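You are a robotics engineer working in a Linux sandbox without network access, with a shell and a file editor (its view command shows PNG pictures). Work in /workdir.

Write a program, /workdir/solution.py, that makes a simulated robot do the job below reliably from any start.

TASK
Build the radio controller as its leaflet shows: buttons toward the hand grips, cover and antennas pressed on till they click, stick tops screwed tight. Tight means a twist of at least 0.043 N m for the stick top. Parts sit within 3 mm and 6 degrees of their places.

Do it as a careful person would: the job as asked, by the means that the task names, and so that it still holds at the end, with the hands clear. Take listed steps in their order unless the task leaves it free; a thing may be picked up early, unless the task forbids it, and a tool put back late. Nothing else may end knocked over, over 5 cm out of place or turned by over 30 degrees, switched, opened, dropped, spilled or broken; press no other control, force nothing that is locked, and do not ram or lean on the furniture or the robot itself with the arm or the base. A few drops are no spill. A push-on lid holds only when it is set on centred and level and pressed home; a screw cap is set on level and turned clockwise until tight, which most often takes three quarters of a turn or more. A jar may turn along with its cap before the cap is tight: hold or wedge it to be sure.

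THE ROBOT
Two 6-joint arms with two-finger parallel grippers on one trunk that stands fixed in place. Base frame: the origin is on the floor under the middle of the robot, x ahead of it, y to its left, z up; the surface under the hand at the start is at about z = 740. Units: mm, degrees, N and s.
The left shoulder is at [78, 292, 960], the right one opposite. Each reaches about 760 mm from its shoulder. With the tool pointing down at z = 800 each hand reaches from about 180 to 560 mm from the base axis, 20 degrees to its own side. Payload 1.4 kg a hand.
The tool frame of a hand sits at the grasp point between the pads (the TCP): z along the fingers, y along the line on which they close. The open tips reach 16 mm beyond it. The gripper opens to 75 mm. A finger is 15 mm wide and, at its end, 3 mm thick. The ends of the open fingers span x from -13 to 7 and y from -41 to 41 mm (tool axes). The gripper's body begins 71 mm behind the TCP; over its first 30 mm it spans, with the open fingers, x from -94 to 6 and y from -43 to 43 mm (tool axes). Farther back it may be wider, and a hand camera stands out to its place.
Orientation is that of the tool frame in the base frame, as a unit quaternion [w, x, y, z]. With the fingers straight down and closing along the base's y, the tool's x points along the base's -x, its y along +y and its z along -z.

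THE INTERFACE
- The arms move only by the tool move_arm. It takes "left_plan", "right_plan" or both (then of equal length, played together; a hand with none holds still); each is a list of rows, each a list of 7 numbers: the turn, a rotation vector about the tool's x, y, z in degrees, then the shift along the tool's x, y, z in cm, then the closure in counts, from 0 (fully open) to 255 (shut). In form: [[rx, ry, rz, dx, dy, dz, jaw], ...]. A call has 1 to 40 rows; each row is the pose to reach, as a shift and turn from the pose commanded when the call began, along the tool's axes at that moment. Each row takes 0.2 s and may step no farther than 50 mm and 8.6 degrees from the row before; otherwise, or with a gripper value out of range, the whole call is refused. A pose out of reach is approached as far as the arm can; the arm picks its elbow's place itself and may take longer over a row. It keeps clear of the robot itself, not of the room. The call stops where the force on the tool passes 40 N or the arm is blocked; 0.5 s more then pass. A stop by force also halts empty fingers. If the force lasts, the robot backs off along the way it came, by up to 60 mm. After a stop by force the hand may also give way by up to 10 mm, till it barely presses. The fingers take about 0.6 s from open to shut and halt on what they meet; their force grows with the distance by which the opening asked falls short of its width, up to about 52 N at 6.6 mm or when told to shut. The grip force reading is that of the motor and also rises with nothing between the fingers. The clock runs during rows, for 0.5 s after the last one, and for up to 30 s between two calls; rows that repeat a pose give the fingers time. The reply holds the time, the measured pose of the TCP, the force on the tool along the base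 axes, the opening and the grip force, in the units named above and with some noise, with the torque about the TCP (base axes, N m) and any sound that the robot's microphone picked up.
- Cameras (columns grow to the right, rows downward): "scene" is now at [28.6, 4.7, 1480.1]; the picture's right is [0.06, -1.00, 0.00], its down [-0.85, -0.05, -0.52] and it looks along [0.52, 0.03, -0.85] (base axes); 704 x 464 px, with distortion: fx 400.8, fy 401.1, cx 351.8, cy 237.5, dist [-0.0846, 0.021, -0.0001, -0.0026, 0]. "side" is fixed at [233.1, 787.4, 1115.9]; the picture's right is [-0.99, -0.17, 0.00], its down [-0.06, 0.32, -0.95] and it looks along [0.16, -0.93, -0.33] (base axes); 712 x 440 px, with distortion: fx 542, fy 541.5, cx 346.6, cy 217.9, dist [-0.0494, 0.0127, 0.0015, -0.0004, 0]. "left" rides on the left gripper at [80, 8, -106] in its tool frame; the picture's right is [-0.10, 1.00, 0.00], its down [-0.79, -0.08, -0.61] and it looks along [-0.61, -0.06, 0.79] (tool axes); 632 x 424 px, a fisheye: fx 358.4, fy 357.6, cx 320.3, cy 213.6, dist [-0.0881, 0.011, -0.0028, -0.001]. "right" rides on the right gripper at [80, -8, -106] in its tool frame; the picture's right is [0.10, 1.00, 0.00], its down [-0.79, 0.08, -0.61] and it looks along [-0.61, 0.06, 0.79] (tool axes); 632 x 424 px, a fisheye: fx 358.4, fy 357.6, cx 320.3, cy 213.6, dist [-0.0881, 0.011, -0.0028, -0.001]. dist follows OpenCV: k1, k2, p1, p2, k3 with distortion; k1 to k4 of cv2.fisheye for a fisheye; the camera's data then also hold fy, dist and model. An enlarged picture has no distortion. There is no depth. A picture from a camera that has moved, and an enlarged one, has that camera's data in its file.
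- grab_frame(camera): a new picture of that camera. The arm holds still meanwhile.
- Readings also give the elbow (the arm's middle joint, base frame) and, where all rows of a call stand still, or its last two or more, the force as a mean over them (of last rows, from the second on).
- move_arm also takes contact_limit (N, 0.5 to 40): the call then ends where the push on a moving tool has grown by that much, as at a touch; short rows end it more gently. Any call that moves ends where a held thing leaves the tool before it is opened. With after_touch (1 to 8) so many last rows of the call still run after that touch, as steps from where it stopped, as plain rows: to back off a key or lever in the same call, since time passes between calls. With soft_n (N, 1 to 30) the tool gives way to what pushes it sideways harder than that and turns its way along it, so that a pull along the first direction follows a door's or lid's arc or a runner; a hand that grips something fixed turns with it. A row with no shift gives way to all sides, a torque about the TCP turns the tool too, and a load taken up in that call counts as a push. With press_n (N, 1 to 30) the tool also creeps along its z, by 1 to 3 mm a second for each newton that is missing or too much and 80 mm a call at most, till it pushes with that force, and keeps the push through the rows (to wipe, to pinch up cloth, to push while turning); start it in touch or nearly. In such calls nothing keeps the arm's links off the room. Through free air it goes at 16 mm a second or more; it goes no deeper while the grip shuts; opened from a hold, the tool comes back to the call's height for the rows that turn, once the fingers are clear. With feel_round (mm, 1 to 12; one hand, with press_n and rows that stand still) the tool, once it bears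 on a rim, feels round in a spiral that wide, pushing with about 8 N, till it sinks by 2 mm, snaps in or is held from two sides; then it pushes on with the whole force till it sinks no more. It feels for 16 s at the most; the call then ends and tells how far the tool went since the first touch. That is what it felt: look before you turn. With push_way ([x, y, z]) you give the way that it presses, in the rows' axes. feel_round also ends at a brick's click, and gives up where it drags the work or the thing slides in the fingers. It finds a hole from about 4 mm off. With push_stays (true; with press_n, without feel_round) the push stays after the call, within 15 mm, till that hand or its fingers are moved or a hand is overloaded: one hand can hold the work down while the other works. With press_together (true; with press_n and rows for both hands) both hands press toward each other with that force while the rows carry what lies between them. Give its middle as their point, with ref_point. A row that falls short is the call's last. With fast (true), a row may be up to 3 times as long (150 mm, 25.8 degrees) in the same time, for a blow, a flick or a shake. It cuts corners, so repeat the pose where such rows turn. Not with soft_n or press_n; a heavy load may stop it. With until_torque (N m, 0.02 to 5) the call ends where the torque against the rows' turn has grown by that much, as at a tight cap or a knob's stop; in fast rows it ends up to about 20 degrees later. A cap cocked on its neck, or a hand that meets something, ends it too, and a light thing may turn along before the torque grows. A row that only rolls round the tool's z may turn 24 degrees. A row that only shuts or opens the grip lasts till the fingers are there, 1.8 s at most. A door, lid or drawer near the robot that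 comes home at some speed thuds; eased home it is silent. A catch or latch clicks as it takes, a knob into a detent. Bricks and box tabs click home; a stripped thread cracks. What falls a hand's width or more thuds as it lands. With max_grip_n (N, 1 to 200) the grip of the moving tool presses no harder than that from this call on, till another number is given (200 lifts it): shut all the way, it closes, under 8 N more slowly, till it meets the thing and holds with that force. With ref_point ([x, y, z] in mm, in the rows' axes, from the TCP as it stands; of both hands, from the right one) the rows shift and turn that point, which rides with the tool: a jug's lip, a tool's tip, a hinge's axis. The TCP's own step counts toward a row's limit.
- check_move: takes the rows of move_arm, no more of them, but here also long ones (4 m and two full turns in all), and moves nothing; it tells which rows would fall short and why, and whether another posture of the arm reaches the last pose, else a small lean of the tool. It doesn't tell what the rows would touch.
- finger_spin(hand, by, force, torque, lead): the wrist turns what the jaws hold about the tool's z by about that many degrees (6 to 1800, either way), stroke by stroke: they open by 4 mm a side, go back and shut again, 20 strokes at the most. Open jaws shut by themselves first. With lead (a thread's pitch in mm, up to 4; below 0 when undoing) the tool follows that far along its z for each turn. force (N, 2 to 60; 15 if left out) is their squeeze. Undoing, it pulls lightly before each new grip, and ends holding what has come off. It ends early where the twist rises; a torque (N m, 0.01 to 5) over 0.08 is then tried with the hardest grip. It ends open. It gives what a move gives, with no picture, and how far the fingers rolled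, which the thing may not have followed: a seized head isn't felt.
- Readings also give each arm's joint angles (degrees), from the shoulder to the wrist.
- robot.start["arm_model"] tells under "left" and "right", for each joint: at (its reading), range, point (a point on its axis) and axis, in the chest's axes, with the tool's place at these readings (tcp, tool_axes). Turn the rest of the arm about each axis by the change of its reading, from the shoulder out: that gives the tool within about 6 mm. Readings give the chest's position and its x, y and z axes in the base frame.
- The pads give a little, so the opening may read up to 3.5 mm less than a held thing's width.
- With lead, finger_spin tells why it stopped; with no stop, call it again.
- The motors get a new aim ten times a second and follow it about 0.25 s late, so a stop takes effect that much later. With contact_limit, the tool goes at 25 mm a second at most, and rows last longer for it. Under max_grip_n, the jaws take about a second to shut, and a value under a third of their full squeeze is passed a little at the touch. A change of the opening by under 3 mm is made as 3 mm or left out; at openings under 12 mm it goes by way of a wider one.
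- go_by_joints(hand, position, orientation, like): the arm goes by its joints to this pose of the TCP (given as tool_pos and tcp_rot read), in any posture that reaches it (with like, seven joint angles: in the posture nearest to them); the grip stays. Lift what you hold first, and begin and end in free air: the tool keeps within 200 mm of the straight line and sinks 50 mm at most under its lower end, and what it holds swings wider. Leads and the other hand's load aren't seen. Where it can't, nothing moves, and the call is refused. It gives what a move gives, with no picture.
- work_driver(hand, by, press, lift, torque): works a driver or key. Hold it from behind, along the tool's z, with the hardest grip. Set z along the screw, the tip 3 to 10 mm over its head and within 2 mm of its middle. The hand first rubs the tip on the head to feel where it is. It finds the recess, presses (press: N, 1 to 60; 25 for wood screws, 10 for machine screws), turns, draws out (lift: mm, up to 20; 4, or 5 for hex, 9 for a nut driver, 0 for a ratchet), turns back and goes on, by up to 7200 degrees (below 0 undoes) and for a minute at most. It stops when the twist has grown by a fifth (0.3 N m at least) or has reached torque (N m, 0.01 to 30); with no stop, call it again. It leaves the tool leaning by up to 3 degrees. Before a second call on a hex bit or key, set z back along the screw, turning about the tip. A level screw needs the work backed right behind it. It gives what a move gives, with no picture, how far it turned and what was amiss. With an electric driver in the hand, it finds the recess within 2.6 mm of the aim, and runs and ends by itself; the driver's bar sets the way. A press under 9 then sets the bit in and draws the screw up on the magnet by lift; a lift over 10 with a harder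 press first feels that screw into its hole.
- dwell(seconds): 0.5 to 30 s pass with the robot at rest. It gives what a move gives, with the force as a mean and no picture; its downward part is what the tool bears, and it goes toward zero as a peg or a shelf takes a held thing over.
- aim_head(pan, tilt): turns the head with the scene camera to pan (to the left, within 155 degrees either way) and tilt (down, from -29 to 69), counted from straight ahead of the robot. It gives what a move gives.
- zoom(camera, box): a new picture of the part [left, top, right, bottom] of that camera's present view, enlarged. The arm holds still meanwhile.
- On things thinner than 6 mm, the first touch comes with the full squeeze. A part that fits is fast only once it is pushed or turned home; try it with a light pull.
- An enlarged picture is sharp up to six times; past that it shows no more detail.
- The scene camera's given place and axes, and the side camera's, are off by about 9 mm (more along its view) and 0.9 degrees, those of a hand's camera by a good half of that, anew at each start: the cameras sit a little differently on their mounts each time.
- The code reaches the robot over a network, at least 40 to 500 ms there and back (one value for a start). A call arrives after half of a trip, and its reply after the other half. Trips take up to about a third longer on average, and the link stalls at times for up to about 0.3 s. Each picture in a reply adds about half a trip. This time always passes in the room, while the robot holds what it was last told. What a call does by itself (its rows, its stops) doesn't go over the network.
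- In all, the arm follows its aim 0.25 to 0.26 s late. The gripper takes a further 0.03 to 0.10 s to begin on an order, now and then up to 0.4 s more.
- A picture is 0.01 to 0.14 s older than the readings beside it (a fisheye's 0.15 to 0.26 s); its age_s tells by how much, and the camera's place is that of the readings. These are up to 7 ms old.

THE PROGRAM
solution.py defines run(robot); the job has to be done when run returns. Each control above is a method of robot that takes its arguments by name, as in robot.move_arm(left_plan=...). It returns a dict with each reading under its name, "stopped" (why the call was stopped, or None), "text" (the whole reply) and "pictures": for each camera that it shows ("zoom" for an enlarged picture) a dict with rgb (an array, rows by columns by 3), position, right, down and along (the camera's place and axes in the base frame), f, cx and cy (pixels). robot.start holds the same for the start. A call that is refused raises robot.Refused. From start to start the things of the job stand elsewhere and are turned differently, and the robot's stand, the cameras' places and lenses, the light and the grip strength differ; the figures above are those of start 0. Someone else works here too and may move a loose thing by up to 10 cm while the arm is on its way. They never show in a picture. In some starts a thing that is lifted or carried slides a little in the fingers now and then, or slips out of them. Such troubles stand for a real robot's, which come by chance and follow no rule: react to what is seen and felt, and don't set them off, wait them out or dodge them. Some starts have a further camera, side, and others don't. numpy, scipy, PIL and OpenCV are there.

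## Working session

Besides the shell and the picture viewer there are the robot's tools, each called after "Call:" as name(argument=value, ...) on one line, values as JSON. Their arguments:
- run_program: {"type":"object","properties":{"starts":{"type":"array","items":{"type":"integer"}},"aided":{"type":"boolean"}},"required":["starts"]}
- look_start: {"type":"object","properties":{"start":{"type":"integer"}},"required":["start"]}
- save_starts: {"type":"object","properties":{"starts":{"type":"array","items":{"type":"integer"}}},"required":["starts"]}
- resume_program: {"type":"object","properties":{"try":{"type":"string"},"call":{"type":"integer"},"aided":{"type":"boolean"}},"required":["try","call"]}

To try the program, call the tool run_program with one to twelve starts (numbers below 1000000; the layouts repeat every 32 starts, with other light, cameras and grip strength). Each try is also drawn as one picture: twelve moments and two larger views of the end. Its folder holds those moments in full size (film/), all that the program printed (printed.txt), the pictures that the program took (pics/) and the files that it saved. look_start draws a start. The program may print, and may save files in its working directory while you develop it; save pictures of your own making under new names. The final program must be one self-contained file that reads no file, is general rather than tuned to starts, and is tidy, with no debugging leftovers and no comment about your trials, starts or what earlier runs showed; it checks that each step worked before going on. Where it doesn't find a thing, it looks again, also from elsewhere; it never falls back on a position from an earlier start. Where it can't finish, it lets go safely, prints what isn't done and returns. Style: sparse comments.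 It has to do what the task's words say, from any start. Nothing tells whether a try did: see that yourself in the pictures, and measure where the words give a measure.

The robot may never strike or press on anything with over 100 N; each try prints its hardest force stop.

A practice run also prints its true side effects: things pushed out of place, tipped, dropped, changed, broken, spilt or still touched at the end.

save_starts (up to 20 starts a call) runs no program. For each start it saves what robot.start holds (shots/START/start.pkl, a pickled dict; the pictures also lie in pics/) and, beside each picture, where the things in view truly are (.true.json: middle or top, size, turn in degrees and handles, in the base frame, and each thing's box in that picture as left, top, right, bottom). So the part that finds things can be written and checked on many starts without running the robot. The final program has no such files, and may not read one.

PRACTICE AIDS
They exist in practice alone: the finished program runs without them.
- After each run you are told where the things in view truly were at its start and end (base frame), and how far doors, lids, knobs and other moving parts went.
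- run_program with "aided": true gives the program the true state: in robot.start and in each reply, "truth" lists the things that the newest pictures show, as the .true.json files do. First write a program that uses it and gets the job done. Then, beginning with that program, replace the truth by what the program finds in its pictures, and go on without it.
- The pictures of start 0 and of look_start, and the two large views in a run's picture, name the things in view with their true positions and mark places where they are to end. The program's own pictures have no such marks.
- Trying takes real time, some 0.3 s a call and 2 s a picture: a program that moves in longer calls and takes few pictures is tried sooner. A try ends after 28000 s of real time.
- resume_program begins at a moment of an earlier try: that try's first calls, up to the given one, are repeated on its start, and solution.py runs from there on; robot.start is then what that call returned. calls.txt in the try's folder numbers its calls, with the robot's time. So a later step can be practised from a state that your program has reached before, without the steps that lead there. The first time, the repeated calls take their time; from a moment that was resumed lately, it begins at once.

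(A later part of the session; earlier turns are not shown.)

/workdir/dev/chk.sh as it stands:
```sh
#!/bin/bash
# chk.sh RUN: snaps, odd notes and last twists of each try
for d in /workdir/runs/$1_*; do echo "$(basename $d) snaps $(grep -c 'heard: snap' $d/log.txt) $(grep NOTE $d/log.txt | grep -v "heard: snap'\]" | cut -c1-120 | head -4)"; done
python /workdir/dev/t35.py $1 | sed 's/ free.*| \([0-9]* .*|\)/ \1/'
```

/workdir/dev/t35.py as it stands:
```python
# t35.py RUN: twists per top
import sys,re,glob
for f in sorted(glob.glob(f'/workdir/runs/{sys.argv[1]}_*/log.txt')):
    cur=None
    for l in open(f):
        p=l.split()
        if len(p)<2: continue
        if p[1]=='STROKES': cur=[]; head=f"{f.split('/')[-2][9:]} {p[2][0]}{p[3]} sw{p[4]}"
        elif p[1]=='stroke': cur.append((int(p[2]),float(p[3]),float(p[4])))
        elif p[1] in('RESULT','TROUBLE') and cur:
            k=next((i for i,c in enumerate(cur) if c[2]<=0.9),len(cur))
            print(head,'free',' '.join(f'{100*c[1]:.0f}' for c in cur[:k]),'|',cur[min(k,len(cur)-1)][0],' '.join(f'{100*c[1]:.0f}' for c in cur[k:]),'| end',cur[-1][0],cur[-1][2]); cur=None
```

Call:
run_program(starts=[160,162,164,166,168,169,170,172,173,175,186,188], aided=false)

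```text
start 160: the program ran to its end; ended at 903 s after 551 calls; force stops 0; side effects: none; picture: runs/024_start160/film.png
truly, at the start (base frame, mm): controller shell middle [408.0, 98.0, 752.0], turned -43.0 degrees; red stick gimbal middle [551.0, 103.0, 762.0], turned -38.0 degrees; blue stick gimbal middle [468.0, 183.0, 762.0], turned -127.0 degrees; yellow controller battery middle [575.0, -44.0, 750.0], turned -7.0 degrees; orange radio module middle [612.0, -120.0, 753.0], turned 82.0 degrees; stick top middle [521.0, -103.0, 749.0], turned 122.0 degrees; stick top middle [280.0, 57.0, 749.0], turned -152.0 degrees; white face cover middle [401.0, -92.0, 747.0], turned -47.0 degrees; black rod antenna middle [613.0, 14.0, 790.0], turned -36.0 degrees; black rod antenna middle [657.0, -18.0, 790.0], turned -36.0 degrees; radio controller leaflet middle [599.0, 308.0, 873.0], turned -52.0 degrees; brass thumb nut middle [232.0, 458.0, 746.0], turned -45.0 degrees; brass thumb nut middle [278.0, 504.0, 746.0], turned -45.0 degrees; red dust cap middle [331.0, 557.0, 747.0], turned -45.0 degrees; antenna peg strip middle [635.0, -2.0, 748.0], turned -36.0 degrees
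truly, at the end (base frame, mm): controller shell middle [408.0, 99.0, 752.0], turned -44.0 degrees; red stick gimbal middle [378.0, 133.0, 767.0], turned 45.0 degrees; blue stick gimbal middle [443.0, 69.0, 767.0], turned -136.0 degrees; yellow controller battery middle [410.0, 101.0, 755.0], turned -45.0 degrees; orange radio module middle [441.0, 132.0, 758.0], turned 135.0 degrees; stick top middle [443.0, 69.0, 790.0], turned -74.0 degrees; stick top middle [378.0, 133.0, 790.0], turned -154.0 degrees; white face cover middle [411.0, 101.0, 763.0], turned -45.0 degrees; black rod antenna middle [402.0, 170.0, 798.0], turned -21.0 degrees; black rod antenna middle [479.0, 94.0, 798.0], turned -112.0 degrees; brass thumb nut middle [232.0, 458.0, 746.0], turned -45.0 degrees; brass thumb nut middle [278.0, 504.0, 746.0], turned -45.0 degrees; red dust cap middle [331.0, 557.0, 747.0], turned -45.0 degrees; orange cell grid middle [151.0, 554.0, 744.0], turned -45.0 degrees; radio controller leaflet middle [599.0, 308.0, 873.0], turned -52.0 degrees; blue contact board middle [228.0, 631.0, 744.0], turned -45.0 degrees
radio module: the fingers missed the module
The controller is built.

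start 162: the program ran to its end; ended at 894 s after 566 calls; force stops 0; side effects: none; picture: runs/024_start162/film.png
truly, at the start (base frame, mm): controller shell middle [382.0, 136.0, 752.0], turned -70.0 degrees; red stick gimbal middle [183.0, 129.0, 762.0], turned -53.0 degrees; blue stick gimbal middle [196.0, 225.0, 762.0], turned -28.0 degrees; yellow controller battery middle [415.0, -113.0, 750.0], turned -76.0 degrees; orange radio module middle [593.0, 85.0, 753.0], turned 123.0 degrees; stick top middle [414.0, -16.0, 749.0], turned 176.0 degrees; stick top middle [489.0, -62.0, 749.0], turned -64.0 degrees; white face cover middle [286.0, 30.0, 747.0], turned -48.0 degrees; black rod antenna middle [508.0, 64.0, 790.0], turned -45.0 degrees; black rod antenna middle [546.0, 26.0, 790.0], turned -45.0 degrees; antenna peg strip middle [527.0, 45.0, 748.0], turned -45.0 degrees; radio controller leaflet middle [571.0, 346.0, 873.0], turned -35.0 degrees; brass thumb nut middle [161.0, 529.0, 746.0], turned -45.0 degrees
truly, at the end (base frame, mm): controller shell middle [383.0, 137.0, 752.0], turned -70.0 degrees; red stick gimbal middle [369.0, 181.0, 767.0], turned -161.0 degrees; blue stick gimbal middle [401.0, 95.0, 767.0], turned -71.0 degrees; yellow controller battery middle [385.0, 138.0, 755.0], turned -70.0 degrees; orange radio module middle [425.0, 153.0, 758.0], turned 110.0 degrees; stick top middle [369.0, 181.0, 790.0], turned -139.0 degrees; stick top middle [401.0, 95.0, 790.0], turned -34.0 degrees; white face cover middle [385.0, 138.0, 763.0], turned -69.0 degrees; black rod antenna middle [407.0, 203.0, 798.0], turned 15.0 degrees; black rod antenna middle [444.0, 102.0, 798.0], turned 15.0 degrees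; brass thumb nut middle [161.0, 529.0, 746.0], turned -45.0 degrees; brass thumb nut middle [207.0, 575.0, 746.0], turned -45.0 degrees; radio controller leaflet middle [571.0, 346.0, 873.0], turned -35.0 degrees; red dust cap middle [260.0, 628.0, 747.0], turned -45.0 degrees; orange cell grid middle [80.0, 624.0, 744.0], turned -45.0 degrees; blue contact board middle [158.0, 702.0, 744.0], turned -45.0 degrees
The controller is built.

start 164: the program ran to its end; ended at 962 s after 627 calls; force stops 0; side effects: none; picture: runs/024_start164/film.png
truly, at the start (base frame, mm): controller shell middle [382.0, 143.0, 752.0], turned 99.0 degrees; red stick gimbal middle [220.0, 202.0, 762.0], turned 139.0 degrees; blue stick gimbal middle [240.0, 348.0, 762.0], turned 24.0 degrees; yellow controller battery middle [617.0, 62.0, 750.0], turned -76.0 degrees; orange radio module middle [494.0, -56.0, 753.0], turned -50.0 degrees; stick top middle [478.0, -98.0, 749.0], turned 131.0 degrees; stick top middle [398.0, -77.0, 749.0], turned 74.0 degrees; white face cover middle [234.0, 63.0, 747.0], turned -35.0 degrees; black rod antenna middle [513.0, 28.0, 790.0], turned -36.0 degrees; black rod antenna middle [557.0, -3.0, 790.0], turned -36.0 degrees; radio controller leaflet middle [573.0, 330.0, 873.0], turned -47.0 degrees; antenna peg strip middle [535.0, 12.0, 748.0], turned -36.0 degrees; brass thumb nut middle [196.0, 494.0, 746.0], turned -45.0 degrees; brass thumb nut middle [242.0, 540.0, 746.0], turned -45.0 degrees; red dust cap middle [295.0, 593.0, 747.0], turned -45.0 degrees
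truly, at the end (base frame, mm): controller shell middle [381.0, 143.0, 752.0], turned 98.0 degrees; red stick gimbal middle [385.0, 97.0, 767.0], turned 7.0 degrees; blue stick gimbal middle [371.0, 188.0, 767.0], turned 97.0 degrees; yellow controller battery middle [378.0, 142.0, 755.0], turned -82.0 degrees; orange radio module middle [336.0, 136.0, 758.0], turned 98.0 degrees; stick top middle [371.0, 188.0, 790.0], turned -140.0 degrees; stick top middle [385.0, 97.0, 790.0], turned -107.0 degrees; white face cover middle [378.0, 142.0, 763.0], turned 99.0 degrees; black rod antenna middle [343.0, 82.0, 798.0], turned 84.0 degrees; black rod antenna middle [328.0, 189.0, 798.0], turned -21.0 degrees; brass thumb nut middle [196.0, 494.0, 746.0], turned -45.0 degrees; brass thumb nut middle [242.0, 540.0, 746.0], turned -45.0 degrees; red dust cap middle [295.0, 593.0, 747.0], turned -45.0 degrees; radio controller leaflet middle [573.0, 330.0, 873.0], turned -47.0 degrees; orange cell grid middle [115.0, 589.0, 744.0], turned -45.0 degrees; blue contact board middle [193.0, 667.0, 744.0], turned -45.0 degrees
red gimbal: things have been moved
The controller is built.

start 166: the program ran to its end; ended at 884 s after 575 calls; force stops 0; side effects: none; picture: runs/024_start166/film.png
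truly, at the start (base frame, mm): controller shell middle [465.0, 121.0, 752.0], turned 63.0 degrees; red stick gimbal middle [304.0, 313.0, 762.0], turned -127.0 degrees; blue stick gimbal middle [304.0, 193.0, 762.0], turned 18.0 degrees; yellow controller battery middle [543.0, -79.0, 750.0], turned -86.0 degrees; orange radio module middle [462.0, -128.0, 753.0], turned -37.0 degrees; stick top middle [369.0, 212.0, 749.0], turned 64.0 degrees; stick top middle [638.0, -156.0, 749.0], turned 10.0 degrees; white face cover middle [378.0, 4.0, 747.0], turned -47.0 degrees; black rod antenna middle [579.0, 49.0, 790.0], turned -68.0 degrees; black rod antenna middle [599.0, -1.0, 790.0], turned -68.0 degrees; antenna peg strip middle [589.0, 24.0, 748.0], turned -68.0 degrees; radio controller leaflet middle [614.0, 338.0, 873.0], turned -53.0 degrees; brass thumb nut middle [267.0, 494.0, 746.0], turned -45.0 degrees
truly, at the end (base frame, mm): controller shell middle [466.0, 121.0, 752.0], turned 63.0 degrees; red stick gimbal middle [442.0, 82.0, 767.0], turned -118.0 degrees; blue stick gimbal middle [484.0, 163.0, 767.0], turned 62.0 degrees; yellow controller battery middle [463.0, 123.0, 755.0], turned -117.0 degrees; orange radio module middle [425.0, 142.0, 758.0], turned 63.0 degrees; stick top middle [442.0, 82.0, 790.0], turned -86.0 degrees; stick top middle [484.0, 163.0, 790.0], turned -141.0 degrees; white face cover middle [463.0, 122.0, 763.0], turned 63.0 degrees; black rod antenna middle [400.0, 94.0, 798.0], turned -53.0 degrees; black rod antenna middle [449.0, 190.0, 798.0], turned -23.0 degrees; brass thumb nut middle [267.0, 494.0, 746.0], turned -45.0 degrees; brass thumb nut middle [313.0, 540.0, 746.0], turned -45.0 degrees; orange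 cell grid middle [186.0, 589.0, 744.0], turned -45.0 degrees; red dust cap middle [366.0, 593.0, 747.0], turned -45.0 degrees; radio controller leaflet middle [614.0, 338.0, 873.0], turned -53.0 degrees; blue contact board middle [263.0, 667.0, 744.0], turned -45.0 degrees
The controller is built.

start 168: the program ran to its end; ended at 811 s after 517 calls; force stops 0; side effects: none; picture: runs/024_start168/film.png
truly, at the start (base frame, mm): controller shell middle [433.0, -385.0, 752.0], turned 81.0 degrees; red stick gimbal middle [350.0, -172.0, 762.0], turned -133.0 degrees; blue stick gimbal middle [439.0, -50.0, 762.0], turned 69.0 degrees; yellow controller battery middle [304.0, -419.0, 750.0], turned -118.0 degrees; orange radio module middle [499.0, -554.0, 753.0], turned 126.0 degrees; stick top middle [229.0, -346.0, 749.0], turned -4.0 degrees; stick top middle [443.0, -649.0, 749.0], turned 48.0 degrees; white face cover middle [221.0, -449.0, 747.0], turned 86.0 degrees; black rod antenna middle [359.0, -523.0, 790.0], turned -94.0 degrees; black rod antenna middle [355.0, -577.0, 790.0], turned -94.0 degrees; brass thumb nut middle [488.0, 60.0, 746.0], turned -90.0 degrees; antenna peg strip middle [357.0, -550.0, 748.0], turned -94.0 degrees; brass thumb nut middle [553.0, 60.0, 746.0], turned -90.0 degrees; orange cell grid middle [498.0, 185.0, 744.0], turned -90.0 degrees; red dust cap middle [628.0, 60.0, 747.0], turned -90.0 degrees; blue contact board middle [608.0, 185.0, 744.0], turned -90.0 degrees
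truly, at the end (base frame, mm): controller shell middle [433.0, -385.0, 752.0], turned 81.0 degrees; red stick gimbal middle [423.0, -430.0, 767.0], turned 170.0 degrees; blue stick gimbal middle [437.0, -339.0, 767.0], turned 80.0 degrees; yellow controller battery middle [430.0, -384.0, 755.0], turned -99.0 degrees; orange radio module middle [388.0, -377.0, 758.0], turned 81.0 degrees; stick top middle [423.0, -430.0, 790.0], turned -5.0 degrees; stick top middle [437.0, -339.0, 790.0], turned 32.0 degrees; white face cover middle [430.0, -384.0, 763.0], turned 81.0 degrees; black rod antenna middle [379.0, -431.0, 798.0], turned -139.0 degrees; black rod antenna middle [396.0, -324.0, 798.0], turned -109.0 degrees; antenna peg strip middle [357.0, -550.0, 748.0], turned -94.0 degrees; orange cell grid middle [498.0, 185.0, 744.0], turned -90.0 degrees; brass thumb nut middle [488.0, 60.0, 746.0], turned -90.0 degrees; pack case middle [548.0, 335.0, 793.0], turned -90.0 degrees; purple cell middle [492.0, 498.0, 780.0], turned 10.0 degrees; radio controller leaflet middle [653.0, -376.0, 873.0], turned -86.0 degrees
top of the blue stick: the top of the blue stick is not home yet
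The controller is built.

start 169: the program ran to its end; ended at 898 s after 587 calls; force stops 0; side effects: none; picture: runs/024_start169/film.png
truly, at the start (base frame, mm): controller shell middle [419.0, 230.0, 752.0], turned -145.0 degrees; red stick gimbal middle [245.0, 323.0, 762.0], turned 39.0 degrees; blue stick gimbal middle [292.0, 281.0, 762.0], turned 121.0 degrees; yellow controller battery middle [515.0, -11.0, 750.0], turned -62.0 degrees; orange radio module middle [594.0, 28.0, 753.0], turned 59.0 degrees; stick top middle [671.0, 181.0, 749.0], turned 148.0 degrees; stick top middle [227.0, 223.0, 749.0], turned 93.0 degrees; white face cover middle [348.0, 97.0, 747.0], turned -41.0 degrees; black rod antenna middle [515.0, 126.0, 790.0], turned -32.0 degrees; black rod antenna middle [560.0, 98.0, 790.0], turned -32.0 degrees; radio controller leaflet middle [571.0, 450.0, 873.0], turned -42.0 degrees; antenna peg strip middle [537.0, 112.0, 748.0], turned -32.0 degrees; brass thumb nut middle [232.0, 600.0, 746.0], turned -45.0 degrees; brass thumb nut middle [278.0, 646.0, 746.0], turned -45.0 degrees
truly, at the end (base frame, mm): controller shell middle [418.0, 231.0, 752.0], turned -146.0 degrees; red stick gimbal middle [458.0, 255.0, 767.0], turned 123.0 degrees; blue stick gimbal middle [382.0, 202.0, 767.0], turned 123.0 degrees; yellow controller battery middle [420.0, 229.0, 755.0], turned 34.0 degrees; orange radio module middle [444.0, 194.0, 758.0], turned 34.0 degrees; stick top middle [458.0, 255.0, 790.0], turned 102.0 degrees; stick top middle [382.0, 202.0, 790.0], turned -89.0 degrees; white face cover middle [420.0, 229.0, 763.0], turned -145.0 degrees; black rod antenna middle [489.0, 224.0,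 798.0], turned -17.0 degrees; black rod antenna middle [400.0, 163.0, 798.0], turned 13.0 degrees; brass thumb nut middle [232.0, 600.0, 746.0], turned -45.0 degrees; radio controller leaflet middle [571.0, 450.0, 873.0], turned -42.0 degrees; brass thumb nut middle [278.0, 646.0, 746.0], turned -45.0 degrees; red dust cap middle [331.0, 699.0, 747.0], turned -45.0 degrees; orange cell grid middle [151.0, 695.0, 744.0], turned -45.0 degrees; antenna peg strip middle [537.0, 112.0, 748.0], turned -32.0 degrees
The controller is built.

start 170: the program ran to its end; ended at 928 s after 553 calls; force stops 0; side effects: none; picture: runs/024_start170/film.png
truly, at the start (base frame, mm): controller shell middle [444.0, 68.0, 752.0], turned -39.0 degrees; red stick gimbal middle [324.0, 153.0, 762.0], turned 124.0 degrees; blue stick gimbal middle [381.0, 215.0, 762.0], turned 34.0 degrees; yellow controller battery middle [556.0, -25.0, 750.0], turned 34.0 degrees; orange radio module middle [498.0, -171.0, 753.0], turned -58.0 degrees; stick top middle [520.0, 143.0, 749.0], turned -168.0 degrees; stick top middle [393.0, -123.0, 749.0], turned 54.0 degrees; white face cover middle [271.0, 61.0, 747.0], turned -37.0 degrees; black rod antenna middle [630.0, 31.0, 790.0], turned -45.0 degrees; black rod antenna middle [668.0, -8.0, 790.0], turned -45.0 degrees; brass thumb nut middle [232.0, 458.0, 746.0], turned -45.0 degrees; brass thumb nut middle [278.0, 504.0, 746.0], turned -45.0 degrees; red dust cap middle [331.0, 557.0, 747.0], turned -45.0 degrees; orange cell grid middle [151.0, 554.0, 744.0], turned -45.0 degrees; blue contact board middle [228.0, 631.0, 744.0], turned -45.0 degrees; grey pack lid middle [292.0, 695.0, 748.0], turned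 -45.0 degrees
truly, at the end (base frame, mm): controller shell middle [444.0, 68.0, 752.0], turned -40.0 degrees; red stick gimbal middle [411.0, 100.0, 767.0], turned 139.0 degrees; blue stick gimbal middle [482.0, 41.0, 767.0], turned 139.0 degrees; yellow controller battery middle [447.0, 71.0, 755.0], turned 140.0 degrees; orange radio module middle [474.0, 104.0, 758.0], turned -40.0 degrees; stick top middle [411.0, 100.0, 790.0], turned 146.0 degrees; stick top middle [482.0, 41.0, 790.0], turned -142.0 degrees; white face cover middle [446.0, 71.0, 763.0], turned -40.0 degrees; black rod antenna middle [432.0, 138.0, 798.0], turned 16.0 degrees; black rod antenna middle [515.0, 69.0, 798.0], turned -104.0 degrees; brass thumb nut middle [232.0, 458.0, 746.0], turned -45.0 degrees; brass thumb nut middle [278.0, 504.0, 746.0], turned -45.0 degrees; red dust cap middle [331.0, 557.0, 747.0], turned -45.0 degrees; orange cell grid middle [151.0, 554.0, 744.0], turned -45.0 degrees; blue contact board middle [228.0, 631.0, 744.0], turned -45.0 degrees; radio controller leaflet middle [618.0, 305.0, 873.0], turned -32.0 degrees
The controller is built.

start 172: the program ran to its end; ended at 1015 s after 607 calls; force stops 0; side effects: none; picture: runs/024_start172/film.png
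truly, at the start (base frame, mm): controller shell middle [491.0, 45.0, 752.0], turned -24.0 degrees; red stick gimbal middle [374.0, 340.0, 762.0], turned 1.0 degrees; blue stick gimbal middle [394.0, 230.0, 762.0], turned -84.0 degrees; yellow controller battery middle [703.0, 0.0, 750.0], turned 47.0 degrees; orange radio module middle [558.0, -212.0, 753.0], turned 114.0 degrees; stick top middle [318.0, 16.0, 749.0], turned 132.0 degrees; stick top middle [407.0, -49.0, 749.0], turned 171.0 degrees; white face cover middle [594.0, -142.0, 747.0], turned 140.0 degrees; black rod antenna middle [645.0, -27.0, 790.0], turned -44.0 degrees; black rod antenna middle [684.0, -65.0, 790.0], turned -44.0 degrees; brass thumb nut middle [303.0, 458.0, 746.0], turned -45.0 degrees; radio controller leaflet middle [680.0, 254.0, 873.0], turned -37.0 degrees; brass thumb nut middle [349.0, 504.0, 746.0], turned -45.0 degrees; antenna peg strip middle [665.0, -46.0, 748.0], turned -44.0 degrees
truly, at the end (base frame, mm): controller shell middle [492.0, 48.0, 752.0], turned -25.0 degrees; red stick gimbal middle [452.0, 70.0, 767.0], turned -26.0 degrees; blue stick gimbal middle [535.0, 32.0, 767.0], turned 154.0 degrees; yellow controller battery middle [493.0, 51.0, 755.0], turned 155.0 degrees; orange radio module middle [512.0, 90.0, 758.0], turned 155.0 degrees; stick top middle [535.0, 32.0, 790.0], turned -125.0 degrees; stick top middle [452.0, 70.0, 790.0], turned 124.0 degrees; white face cover middle [493.0, 51.0, 763.0], turned -25.0 degrees; black rod antenna middle [463.0, 113.0, 798.0], turned 16.0 degrees; black rod antenna middle [560.0, 67.0, 798.0], turned 2.0 degrees; brass thumb nut middle [303.0, 458.0, 746.0], turned -45.0 degrees; brass thumb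 nut middle [349.0, 504.0, 746.0], turned -45.0 degrees; orange cell grid middle [221.0, 554.0, 744.0], turned -45.0 degrees; red dust cap middle [402.0, 557.0, 747.0], turned -45.0 degrees; blue contact board middle [299.0, 631.0, 744.0], turned -45.0 degrees; grey pack lid middle [363.0, 695.0, 748.0], turned -45.0 degrees
The controller is built.

start 173: the program ran to its end; ended at 1085 s after 651 calls; force stops 0; side effects: none; picture: runs/024_start173/film.png
truly, at the start (base frame, mm): controller shell middle [364.0, -300.0, 752.0], turned -91.0 degrees; red stick gimbal middle [267.0, -166.0, 762.0], turned 176.0 degrees; blue stick gimbal middle [372.0, -96.0, 762.0], turned 28.0 degrees; yellow controller battery middle [288.0, -65.0, 750.0], turned -20.0 degrees; orange radio module middle [214.0, -446.0, 753.0], turned -32.0 degrees; stick top middle [208.0, -540.0, 749.0], turned -110.0 degrees; stick top middle [303.0, -611.0, 749.0], turned -132.0 degrees; white face cover middle [215.0, -313.0, 747.0], turned 107.0 degrees; black rod antenna middle [286.0, -490.0, 790.0], turned -87.0 degrees; black rod antenna middle [289.0, -544.0, 790.0], turned -87.0 degrees; antenna peg strip middle [287.0, -517.0, 748.0], turned -87.0 degrees; brass thumb nut middle [488.0, 110.0, 746.0], turned -90.0 degrees; brass thumb nut middle [553.0, 110.0, 746.0], turned -90.0 degrees; radio controller leaflet middle [596.0, -399.0, 873.0], turned -84.0 degrees; orange cell grid middle [498.0, 235.0, 744.0], turned -90.0 degrees; red dust cap middle [628.0, 110.0, 747.0], turned -90.0 degrees
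truly, at the end (base frame, mm): controller shell middle [363.0, -299.0, 752.0], turned -92.0 degrees; red stick gimbal middle [368.0, -254.0, 767.0], turned 87.0 degrees; blue stick gimbal middle [364.0, -346.0, 767.0], turned -3.0 degrees; yellow controller battery middle [366.0, -299.0, 755.0], turned -92.0 degrees; orange radio module middle [408.0, -301.0, 758.0], turned -92.0 degrees; stick top middle [364.0, -346.0, 790.0], turned 157.0 degrees; stick top middle [368.0, -254.0, 790.0], turned -12.0 degrees; white face cover middle [366.0, -300.0, 763.0], turned -92.0 degrees; black rod antenna middle [411.0, -247.0, 798.0], turned -41.0 degrees; black rod antenna middle [407.0, -355.0, 798.0], turned -86.0 degrees; antenna peg strip middle [287.0, -517.0, 748.0], turned -87.0 degrees; orange cell grid middle [498.0, 235.0, 744.0], turned -90.0 degrees; brass thumb nut middle [488.0, 110.0, 746.0], turned -90.0 degrees; radio controller leaflet middle [596.0, -399.0, 873.0], turned -84.0 degrees; pack case middle [548.0, 385.0, 793.0], turned -90.0 degrees; brass thumb nut middle [553.0, 110.0, 746.0], turned -90.0 degrees
The controller is built.

start 175: the program ran to its end; ended at 938 s after 570 calls; force stops 0; side effects: none; picture: runs/024_start175/film.png
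truly, at the start (base frame, mm): controller shell middle [391.0, 100.0, 752.0], turned -38.0 degrees; red stick gimbal middle [363.0, 323.0, 762.0], turned -4.0 degrees; blue stick gimbal middle [293.0, 224.0, 762.0], turned 145.0 degrees; yellow controller battery middle [443.0, -144.0, 750.0], turned -138.0 degrees; orange radio module middle [636.0, 69.0, 753.0], turned 17.0 degrees; stick top middle [538.0, 46.0, 749.0], turned 135.0 degrees; stick top middle [562.0, -129.0, 749.0], turned -116.0 degrees; white face cover middle [308.0, -24.0, 747.0], turned -49.0 degrees; black rod antenna middle [492.0, -28.0, 790.0], turned -68.0 degrees; black rod antenna middle [512.0, -78.0, 790.0], turned -68.0 degrees; antenna peg strip middle [502.0, -53.0, 748.0], turned -68.0 degrees; radio controller leaflet middle [606.0, 315.0, 873.0], turned -45.0 degrees; brass thumb nut middle [196.0, 494.0, 746.0], turned -45.0 degrees; brass thumb nut middle [242.0, 540.0, 746.0], turned -45.0 degrees; red dust cap middle [295.0, 593.0, 747.0], turned -45.0 degrees
truly, at the end (base frame, mm): controller shell middle [392.0, 100.0, 752.0], turned -38.0 degrees; red stick gimbal middle [357.0, 131.0, 767.0], turned -39.0 degrees; blue stick gimbal middle [430.0, 75.0, 767.0], turned -129.0 degrees; yellow controller battery middle [393.0, 103.0, 755.0], turned -37.0 degrees; orange radio module middle [420.0, 136.0, 758.0], turned 142.0 degrees; stick top middle [357.0, 131.0, 790.0], turned -91.0 degrees; stick top middle [430.0, 75.0, 790.0], turned 93.0 degrees; white face cover middle [394.0, 103.0, 763.0], turned -38.0 degrees; black rod antenna middle [377.0, 170.0, 798.0], turned 82.0 degrees; black rod antenna middle [463.0, 104.0, 798.0], turned -112.0 degrees;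 brass thumb nut middle [196.0, 494.0, 746.0], turned -45.0 degrees; brass thumb nut middle [242.0, 540.0, 746.0], turned -45.0 degrees; red dust cap middle [295.0, 593.0, 747.0], turned -45.0 degrees; orange cell grid middle [115.0, 589.0, 744.0], turned -45.0 degrees; radio controller leaflet middle [606.0, 315.0, 873.0], turned -45.0 degrees; antenna peg strip middle [502.0, -53.0, 748.0], turned -68.0 degrees
The controller is built.

start 186: the program ran to its end; ended at 1044 s after 700 calls; force stops 0; side effects: none; picture: runs/024_start186/film.png
truly, at the start (base frame, mm): controller shell middle [434.0, 168.0, 752.0], turned -44.0 degrees; red stick gimbal middle [225.0, 276.0, 762.0], turned 69.0 degrees; blue stick gimbal middle [675.0, 43.0, 762.0], turned -175.0 degrees; yellow controller battery middle [510.0, -92.0, 750.0], turned -77.0 degrees; orange radio module middle [467.0, -56.0, 753.0], turned -151.0 degrees; stick top middle [274.0, 130.0, 749.0], turned -131.0 degrees; stick top middle [552.0, -155.0, 749.0], turned -22.0 degrees; white face cover middle [391.0, 51.0, 747.0], turned -51.0 degrees; black rod antenna middle [580.0, 24.0, 790.0], turned -40.0 degrees; black rod antenna middle [621.0, -11.0, 790.0], turned -40.0 degrees; radio controller leaflet middle [591.0, 343.0, 873.0], turned -49.0 degrees; antenna peg strip middle [601.0, 6.0, 748.0], turned -40.0 degrees; brass thumb nut middle [232.0, 529.0, 746.0], turned -45.0 degrees; brass thumb nut middle [278.0, 575.0, 746.0], turned -45.0 degrees
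truly, at the end (base frame, mm): controller shell middle [434.0, 168.0, 752.0], turned -44.0 degrees; red stick gimbal middle [403.0, 202.0, 767.0], turned -135.0 degrees; blue stick gimbal middle [469.0, 139.0, 767.0], turned -45.0 degrees; yellow controller battery middle [436.0, 170.0, 755.0], turned -44.0 degrees; orange radio module middle [465.0, 201.0, 758.0], turned -44.0 degrees; stick top middle [403.0, 202.0, 790.0], turned -130.0 degrees; stick top middle [469.0, 139.0, 790.0], turned 98.0 degrees; white face cover middle [436.0, 170.0, 763.0], turned -44.0 degrees; black rod antenna middle [504.0, 164.0, 798.0], turned 170.0 degrees; black rod antenna middle [426.0, 239.0, 798.0], turned -175.0 degrees; brass thumb nut middle [232.0, 529.0, 746.0], turned -45.0 degrees; brass thumb nut middle [278.0, 575.0, 746.0], turned -45.0 degrees; radio controller leaflet middle [591.0, 343.0, 873.0], turned -49.0 degrees; red dust cap middle [331.0, 628.0, 747.0], turned -45.0 degrees; orange cell grid middle [151.0, 624.0, 744.0], turned -45.0 degrees; blue contact board middle [228.0, 702.0, 744.0], turned -45.0 degrees
red gimbal: things have been moved
red gimbal: the red is not seen where it was
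red gimbal: the red is not seen where it was
red gimbal: the red is not seen where it was
The controller is built.

start 188: the program ran to its end; ended at 1145 s after 594 calls; force stops 0; side effects: none; picture: runs/024_start188/film.png
truly, at the start (base frame, mm): controller shell middle [348.0, -142.0, 752.0], turned -94.0 degrees; red stick gimbal middle [435.0, 82.0, 762.0], turned 160.0 degrees; blue stick gimbal middle [305.0, 0.0, 762.0], turned -27.0 degrees; yellow controller battery middle [182.0, -448.0, 750.0], turned -112.0 degrees; orange radio module middle [466.0, -274.0, 753.0], turned -68.0 degrees; stick top middle [204.0, -401.0, 749.0], turned -84.0 degrees; stick top middle [262.0, -252.0, 749.0], turned -17.0 degrees; white face cover middle [215.0, -116.0, 747.0], turned -102.0 degrees; black rod antenna middle [255.0, -325.0, 790.0], turned -81.0 degrees; black rod antenna middle [263.0, -378.0, 790.0], turned -81.0 degrees; antenna peg strip middle [259.0, -351.0, 748.0], turned -81.0 degrees; radio controller leaflet middle [639.0, -92.0, 873.0], turned -78.0 degrees; brass thumb nut middle [488.0, 260.0, 746.0], turned -90.0 degrees; brass thumb nut middle [553.0, 260.0, 746.0], turned -90.0 degrees
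truly, at the end (base frame, mm): controller shell middle [347.0, -142.0, 752.0], turned -95.0 degrees; red stick gimbal middle [354.0, -96.0, 767.0], turned 84.0 degrees; blue stick gimbal middle [345.0, -188.0, 767.0], turned 83.0 degrees; yellow controller battery middle [349.0, -142.0, 755.0], turned 85.0 degrees; orange radio module middle [392.0, -146.0, 758.0], turned -95.0 degrees; stick top middle [345.0, -188.0, 790.0], turned 49.0 degrees; stick top middle [354.0, -96.0, 790.0], turned -5.0 degrees; white face cover middle [350.0, -142.0, 763.0], turned -95.0 degrees; black rod antenna middle [387.0, -200.0, 798.0], turned -51.0 degrees; black rod antenna middle [398.0, -92.0, 798.0], turned 84.0 degrees; antenna peg strip middle [259.0, -351.0, 748.0], turned -81.0 degrees; brass thumb nut middle [488.0, 260.0, 746.0], turned -90.0 degrees; orange cell grid middle [498.0, 385.0, 744.0], turned -90.0 degrees; brass thumb nut middle [553.0, 260.0, 746.0], turned -90.0 degrees; blue contact board middle [608.0, 385.0, 744.0], turned -90.0 degrees; red dust cap middle [628.0, 260.0, 747.0], turned -90.0 degrees
The controller is built.
```

```bash
cd /workdir/dev; cp ../solution.py sol_024.py; ./chk.sh 024; grep -E "red|TROUBLE|scan" ../runs/024_start186/log.txt | grep -v "match" | awk -F'[][]' '$2>=36' | head -44 | cut -c1-125 | tr -s ' '
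```

```text
024_start160 snaps 3 
024_start162 snaps 3 
024_start164 snaps 3 
024_start166 snaps 3 
024_start168 snaps 3 
024_start169 snaps 3 
024_start170 snaps 3 
024_start172 snaps 3 
024_start173 snaps 3 
024_start175 snaps 3 
024_start186 snaps 3 
024_start188 snaps 3 
160 l0 sw210 2100 2 15 10 15 | end 2325 0.24
160 l0 sw210 1680 2 3 -0 3 3 4 3 13 17 | end 2280 -0.37
162 l0 sw210 1680 4 2 3 1 2 -0 0 11 14 14 | end 2355 -0.22
162 l8 sw210 2100 2 13 8 13 | end 2325 0.24
164 l0 sw210 1890 3 2 6 3 8 10 9 | end 2340 -0.22
164 l0 sw210 1680 -0 4 5 4 3 1 4 14 9 15 | end 2355 -0.37
166 l0 sw210 2100 2 10 9 13 | end 2325 0.3
166 l0 sw210 2100 2 15 14 14 | end 2325 0.3
168 r8 sw210 2100 1 12 12 12 | end 2325 0.3
168 r8 sw210 1890 2 1 3 1 13 9 15 | end 2340 -0.04
169 l0 sw210 1890 4 3 2 2 15 13 13 | end 2340 -0.0
169 l0 sw210 2100 -0 11 8 10 13 13 14 | end 2550 0.16
170 l0 sw210 1890 1 3 3 2 13 10 11 | end 2340 -0.07
170 l8 sw210 1890 0 0 4 4 14 12 18 | end 2340 -0.03
172 l0 sw210 1680 -3 1 2 4 -0 -2 2 7 8 10 12 7 10 13 | end 2655 -0.37
172 l36 sw150 1950 3 3 7 12 18 | end 2250 0.4
173 r0 sw210 1890 -1 6 3 2 11 10 10 | end 2340 -0.02
173 r0 sw210 1890 4 4 2 4 12 12 9 | end 2340 0.3
175 l0 sw210 1890 3 4 3 5 18 15 | end 2265 0.22
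175 l8 sw210 1890 6 5 4 -0 14 12 18 | end 2340 0.23
186 l0 sw210 1755 8 5 5 2 -1 1 14 17 | end 2280 0.07
186 l0 sw210 1890 1 5 2 2 9 12 12 | end 2340 -0.14
188 r0 sw210 1755 4 6 3 5 1 2 12 11 10 | end 2355 -0.47
188 r0 sw210 2100 2 15 6 10 10 15 | end 2475 0.3
[36] scan right missing [] leaflet 1.20 0.2s
[37] scan scene missing [] leaflet 1.20 0.1s
[38] scan scene missing [] leaflet 1.20 0.1s
[38] plan red 1.2 0.1s
[38] PLAN take red left -12 40 0 0 0 0.2 False
[44] track red none [223.72 276.79 740. ] yaw -20.3 lean 0.0 0.2s
[45] identify red True [171.34 245.89 740. ] yaw 65.0 lean 0.0 0.1s
[45] scan left missing [] leaflet 1.20 0.4s
[45] TROUBLE things have been moved
[50] scan scene missing [] leaflet 1.20 0.2s
[50] plan red 6.9 1.2s
[50] PLAN take red left -24 40 8.037173501428562 14 0 2.3 False
[53] scan left missing [] leaflet 1.20 0.1s
[54] track red e0.68 c0.65 seen1.00 [171.54 244.28 740. ] yaw -25.3 lean 0.0 0.1s
[56] track red e0.66 c0.58 seen1.00 [171.05 243.89 740. ] yaw -25.4 lean 0.0 0.1s
[58] track red none [171.05 243.89 740. ] yaw -25.4 lean 0.0 0.1s
[58] TROUBLE the red is not seen where it was
[63] identify red True [171.31 244.5 740. ] yaw 65.1 lean 0.0 0.1s
[63] scan scene missing [] leaflet 1.20 0.3s
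[63] plan red 7.6 1.1s
[63] PLAN take red left -24 40 8.037173501428562 14 0 3.1 False
[66] scan left missing [] leaflet 1.20 0.1s
[67] track red e0.66 c0.58 seen1.00 [171.53 244.51 740.01] yaw -25.0 lean 0.0 0.1s
[69] track red e0.66 c0.58 seen1.00 [171.63 244.57 740. ] yaw -25.2 lean 0.0 0.1s
[71] track red none [171.63 244.57 740. ] yaw -25.2 lean 0.0 0.1s
[71] TROUBLE the red is not seen where it was
[76] identify red True [171.51 244.49 740. ] yaw 65.1 lean 0.0 0.1s
[76] scan scene missing [] leaflet 1.20 0.3s
[76] plan red 8.5 1.2s
[76] PLAN take red left -12 40 12.279936849077366 28 0 3.7 False
[79] scan left missing [] leaflet 1.20 0.1s
[80] track red none [171.51 244.49 740. ] yaw -24.9 lean 0.0 0.2s
[80] TROUBLE the red is not seen where it was
[86] identify red True [171.51 244.58 740. ] yaw 64.9 lean 0.0 0.1s
[86] scan scene missing [] leaflet 1.20 0.4s
[86] plan red 8.8 1.2s
[86] PLAN take red left -35 40 8.037173501428562 14 0 3.9 False
[89] scan left missing [] leaflet 1.20 0.1s
[90] track red e0.82 c0.83 seen1.00 [171.51 244.54 740. ] yaw -25.3 lean 0.0 0.1s
[92] track red e0.82 c0.83 seen1.00 [171.11 244.03 740. ] yaw -25.4 lean 0.0 0.1s
[94] track red e0.76 c0.73 seen1.00 [171. 243.8 740. ] yaw -25.4 lean 0.0 0.1s
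[97] track red e0.93 c0.99 seen0.84 [184.31 239.02 759.73] yaw -10.4 lean 0.8 0.1s
[97] plan red 4.9 0.6s
[97] PLAN leave red False 4.8902754903284045 2.4068017983380656 [289. 77. 740.]
```

```bash
cd /workdir; ls; ls dev dev/src; wc -l dev/src/*.py; cat dev/mk.sh
```

```text
dev
pics
runs
shots
solution.py
start0
view
dev:
chk.sh
common.py
e1.py
e2.py
e3.py
e4.py
e5.py
e6.py
e7.py
ed.py
fakeworld.py
fits.pkl
fits2.pkl
jt.py
lg.sh
lib.py
log.txt
mk.sh
mock.py
mont.py
plot.py
pmodels.py
replay.py
show.py
snap.py
sol_020.py
sol_023.py
sol_024.py
src
synth.py
t1.py
t10.py
t11.py
t12.py
t13.py
t14.py
t15.py
t16.py
t17.py
t18.py
t19.py
t2.py
t20.py
t21.py
t22.py
t23.py
t24.py
t25.py
t26.py
t27.py
t28.py
t29.py
t3.py
t30.py
t31.py
t32.py
t33.py
t34.py
t35.py
t36.py
t37.py
t38.py
t39.py
t4.py
t40.py
t41.py
t42.py
t43.py
t44.py
t45.py
t46.py
t47.py
t48.py
t49.py
t5.py
t50.py
t6.py
t7.py
t8.py
t9.py
tr.py
unused.py
vis.py

dev/src:
a_head.py
b_shapes.py
c_models.py
d_vision.py
e_belief.py
f_world.py
g_eyes.py
h_space.py
i_motion.py
j_plan.py
k_job.py
x_exp.py
x_log.py
x_run.py
x_sab.py
   148 dev/src/a_head.py
   135 dev/src/b_shapes.py
   203 dev/src/c_models.py
   209 dev/src/d_vision.py
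   163 dev/src/e_belief.py
   112 dev/src/f_world.py
   316 dev/src/g_eyes.py
   141 dev/src/h_space.py
   124 dev/src/i_motion.py
   232 dev/src/j_plan.py
   491 dev/src/k_job.py
    48 dev/src/x_exp.py
    38 dev/src/x_log.py
     4 dev/src/x_run.py
    41 dev/src/x_sab.py
  2405 total
#!/bin/bash
# mk.sh [extra files]: concatenates the sources into solution.py; with no extras the say() lines are left out
cd /workdir/dev
if [ $# = 0 ]; then cat src/[a-w]_*.py | grep -v '^ *say(' > ../solution.py; else cat src/[a-w]_*.py "$@" > ../solution.py; fi
python3 -m py_compile ../solution.py && wc -l ../solution.py; rm -rf ../__pycache__
```

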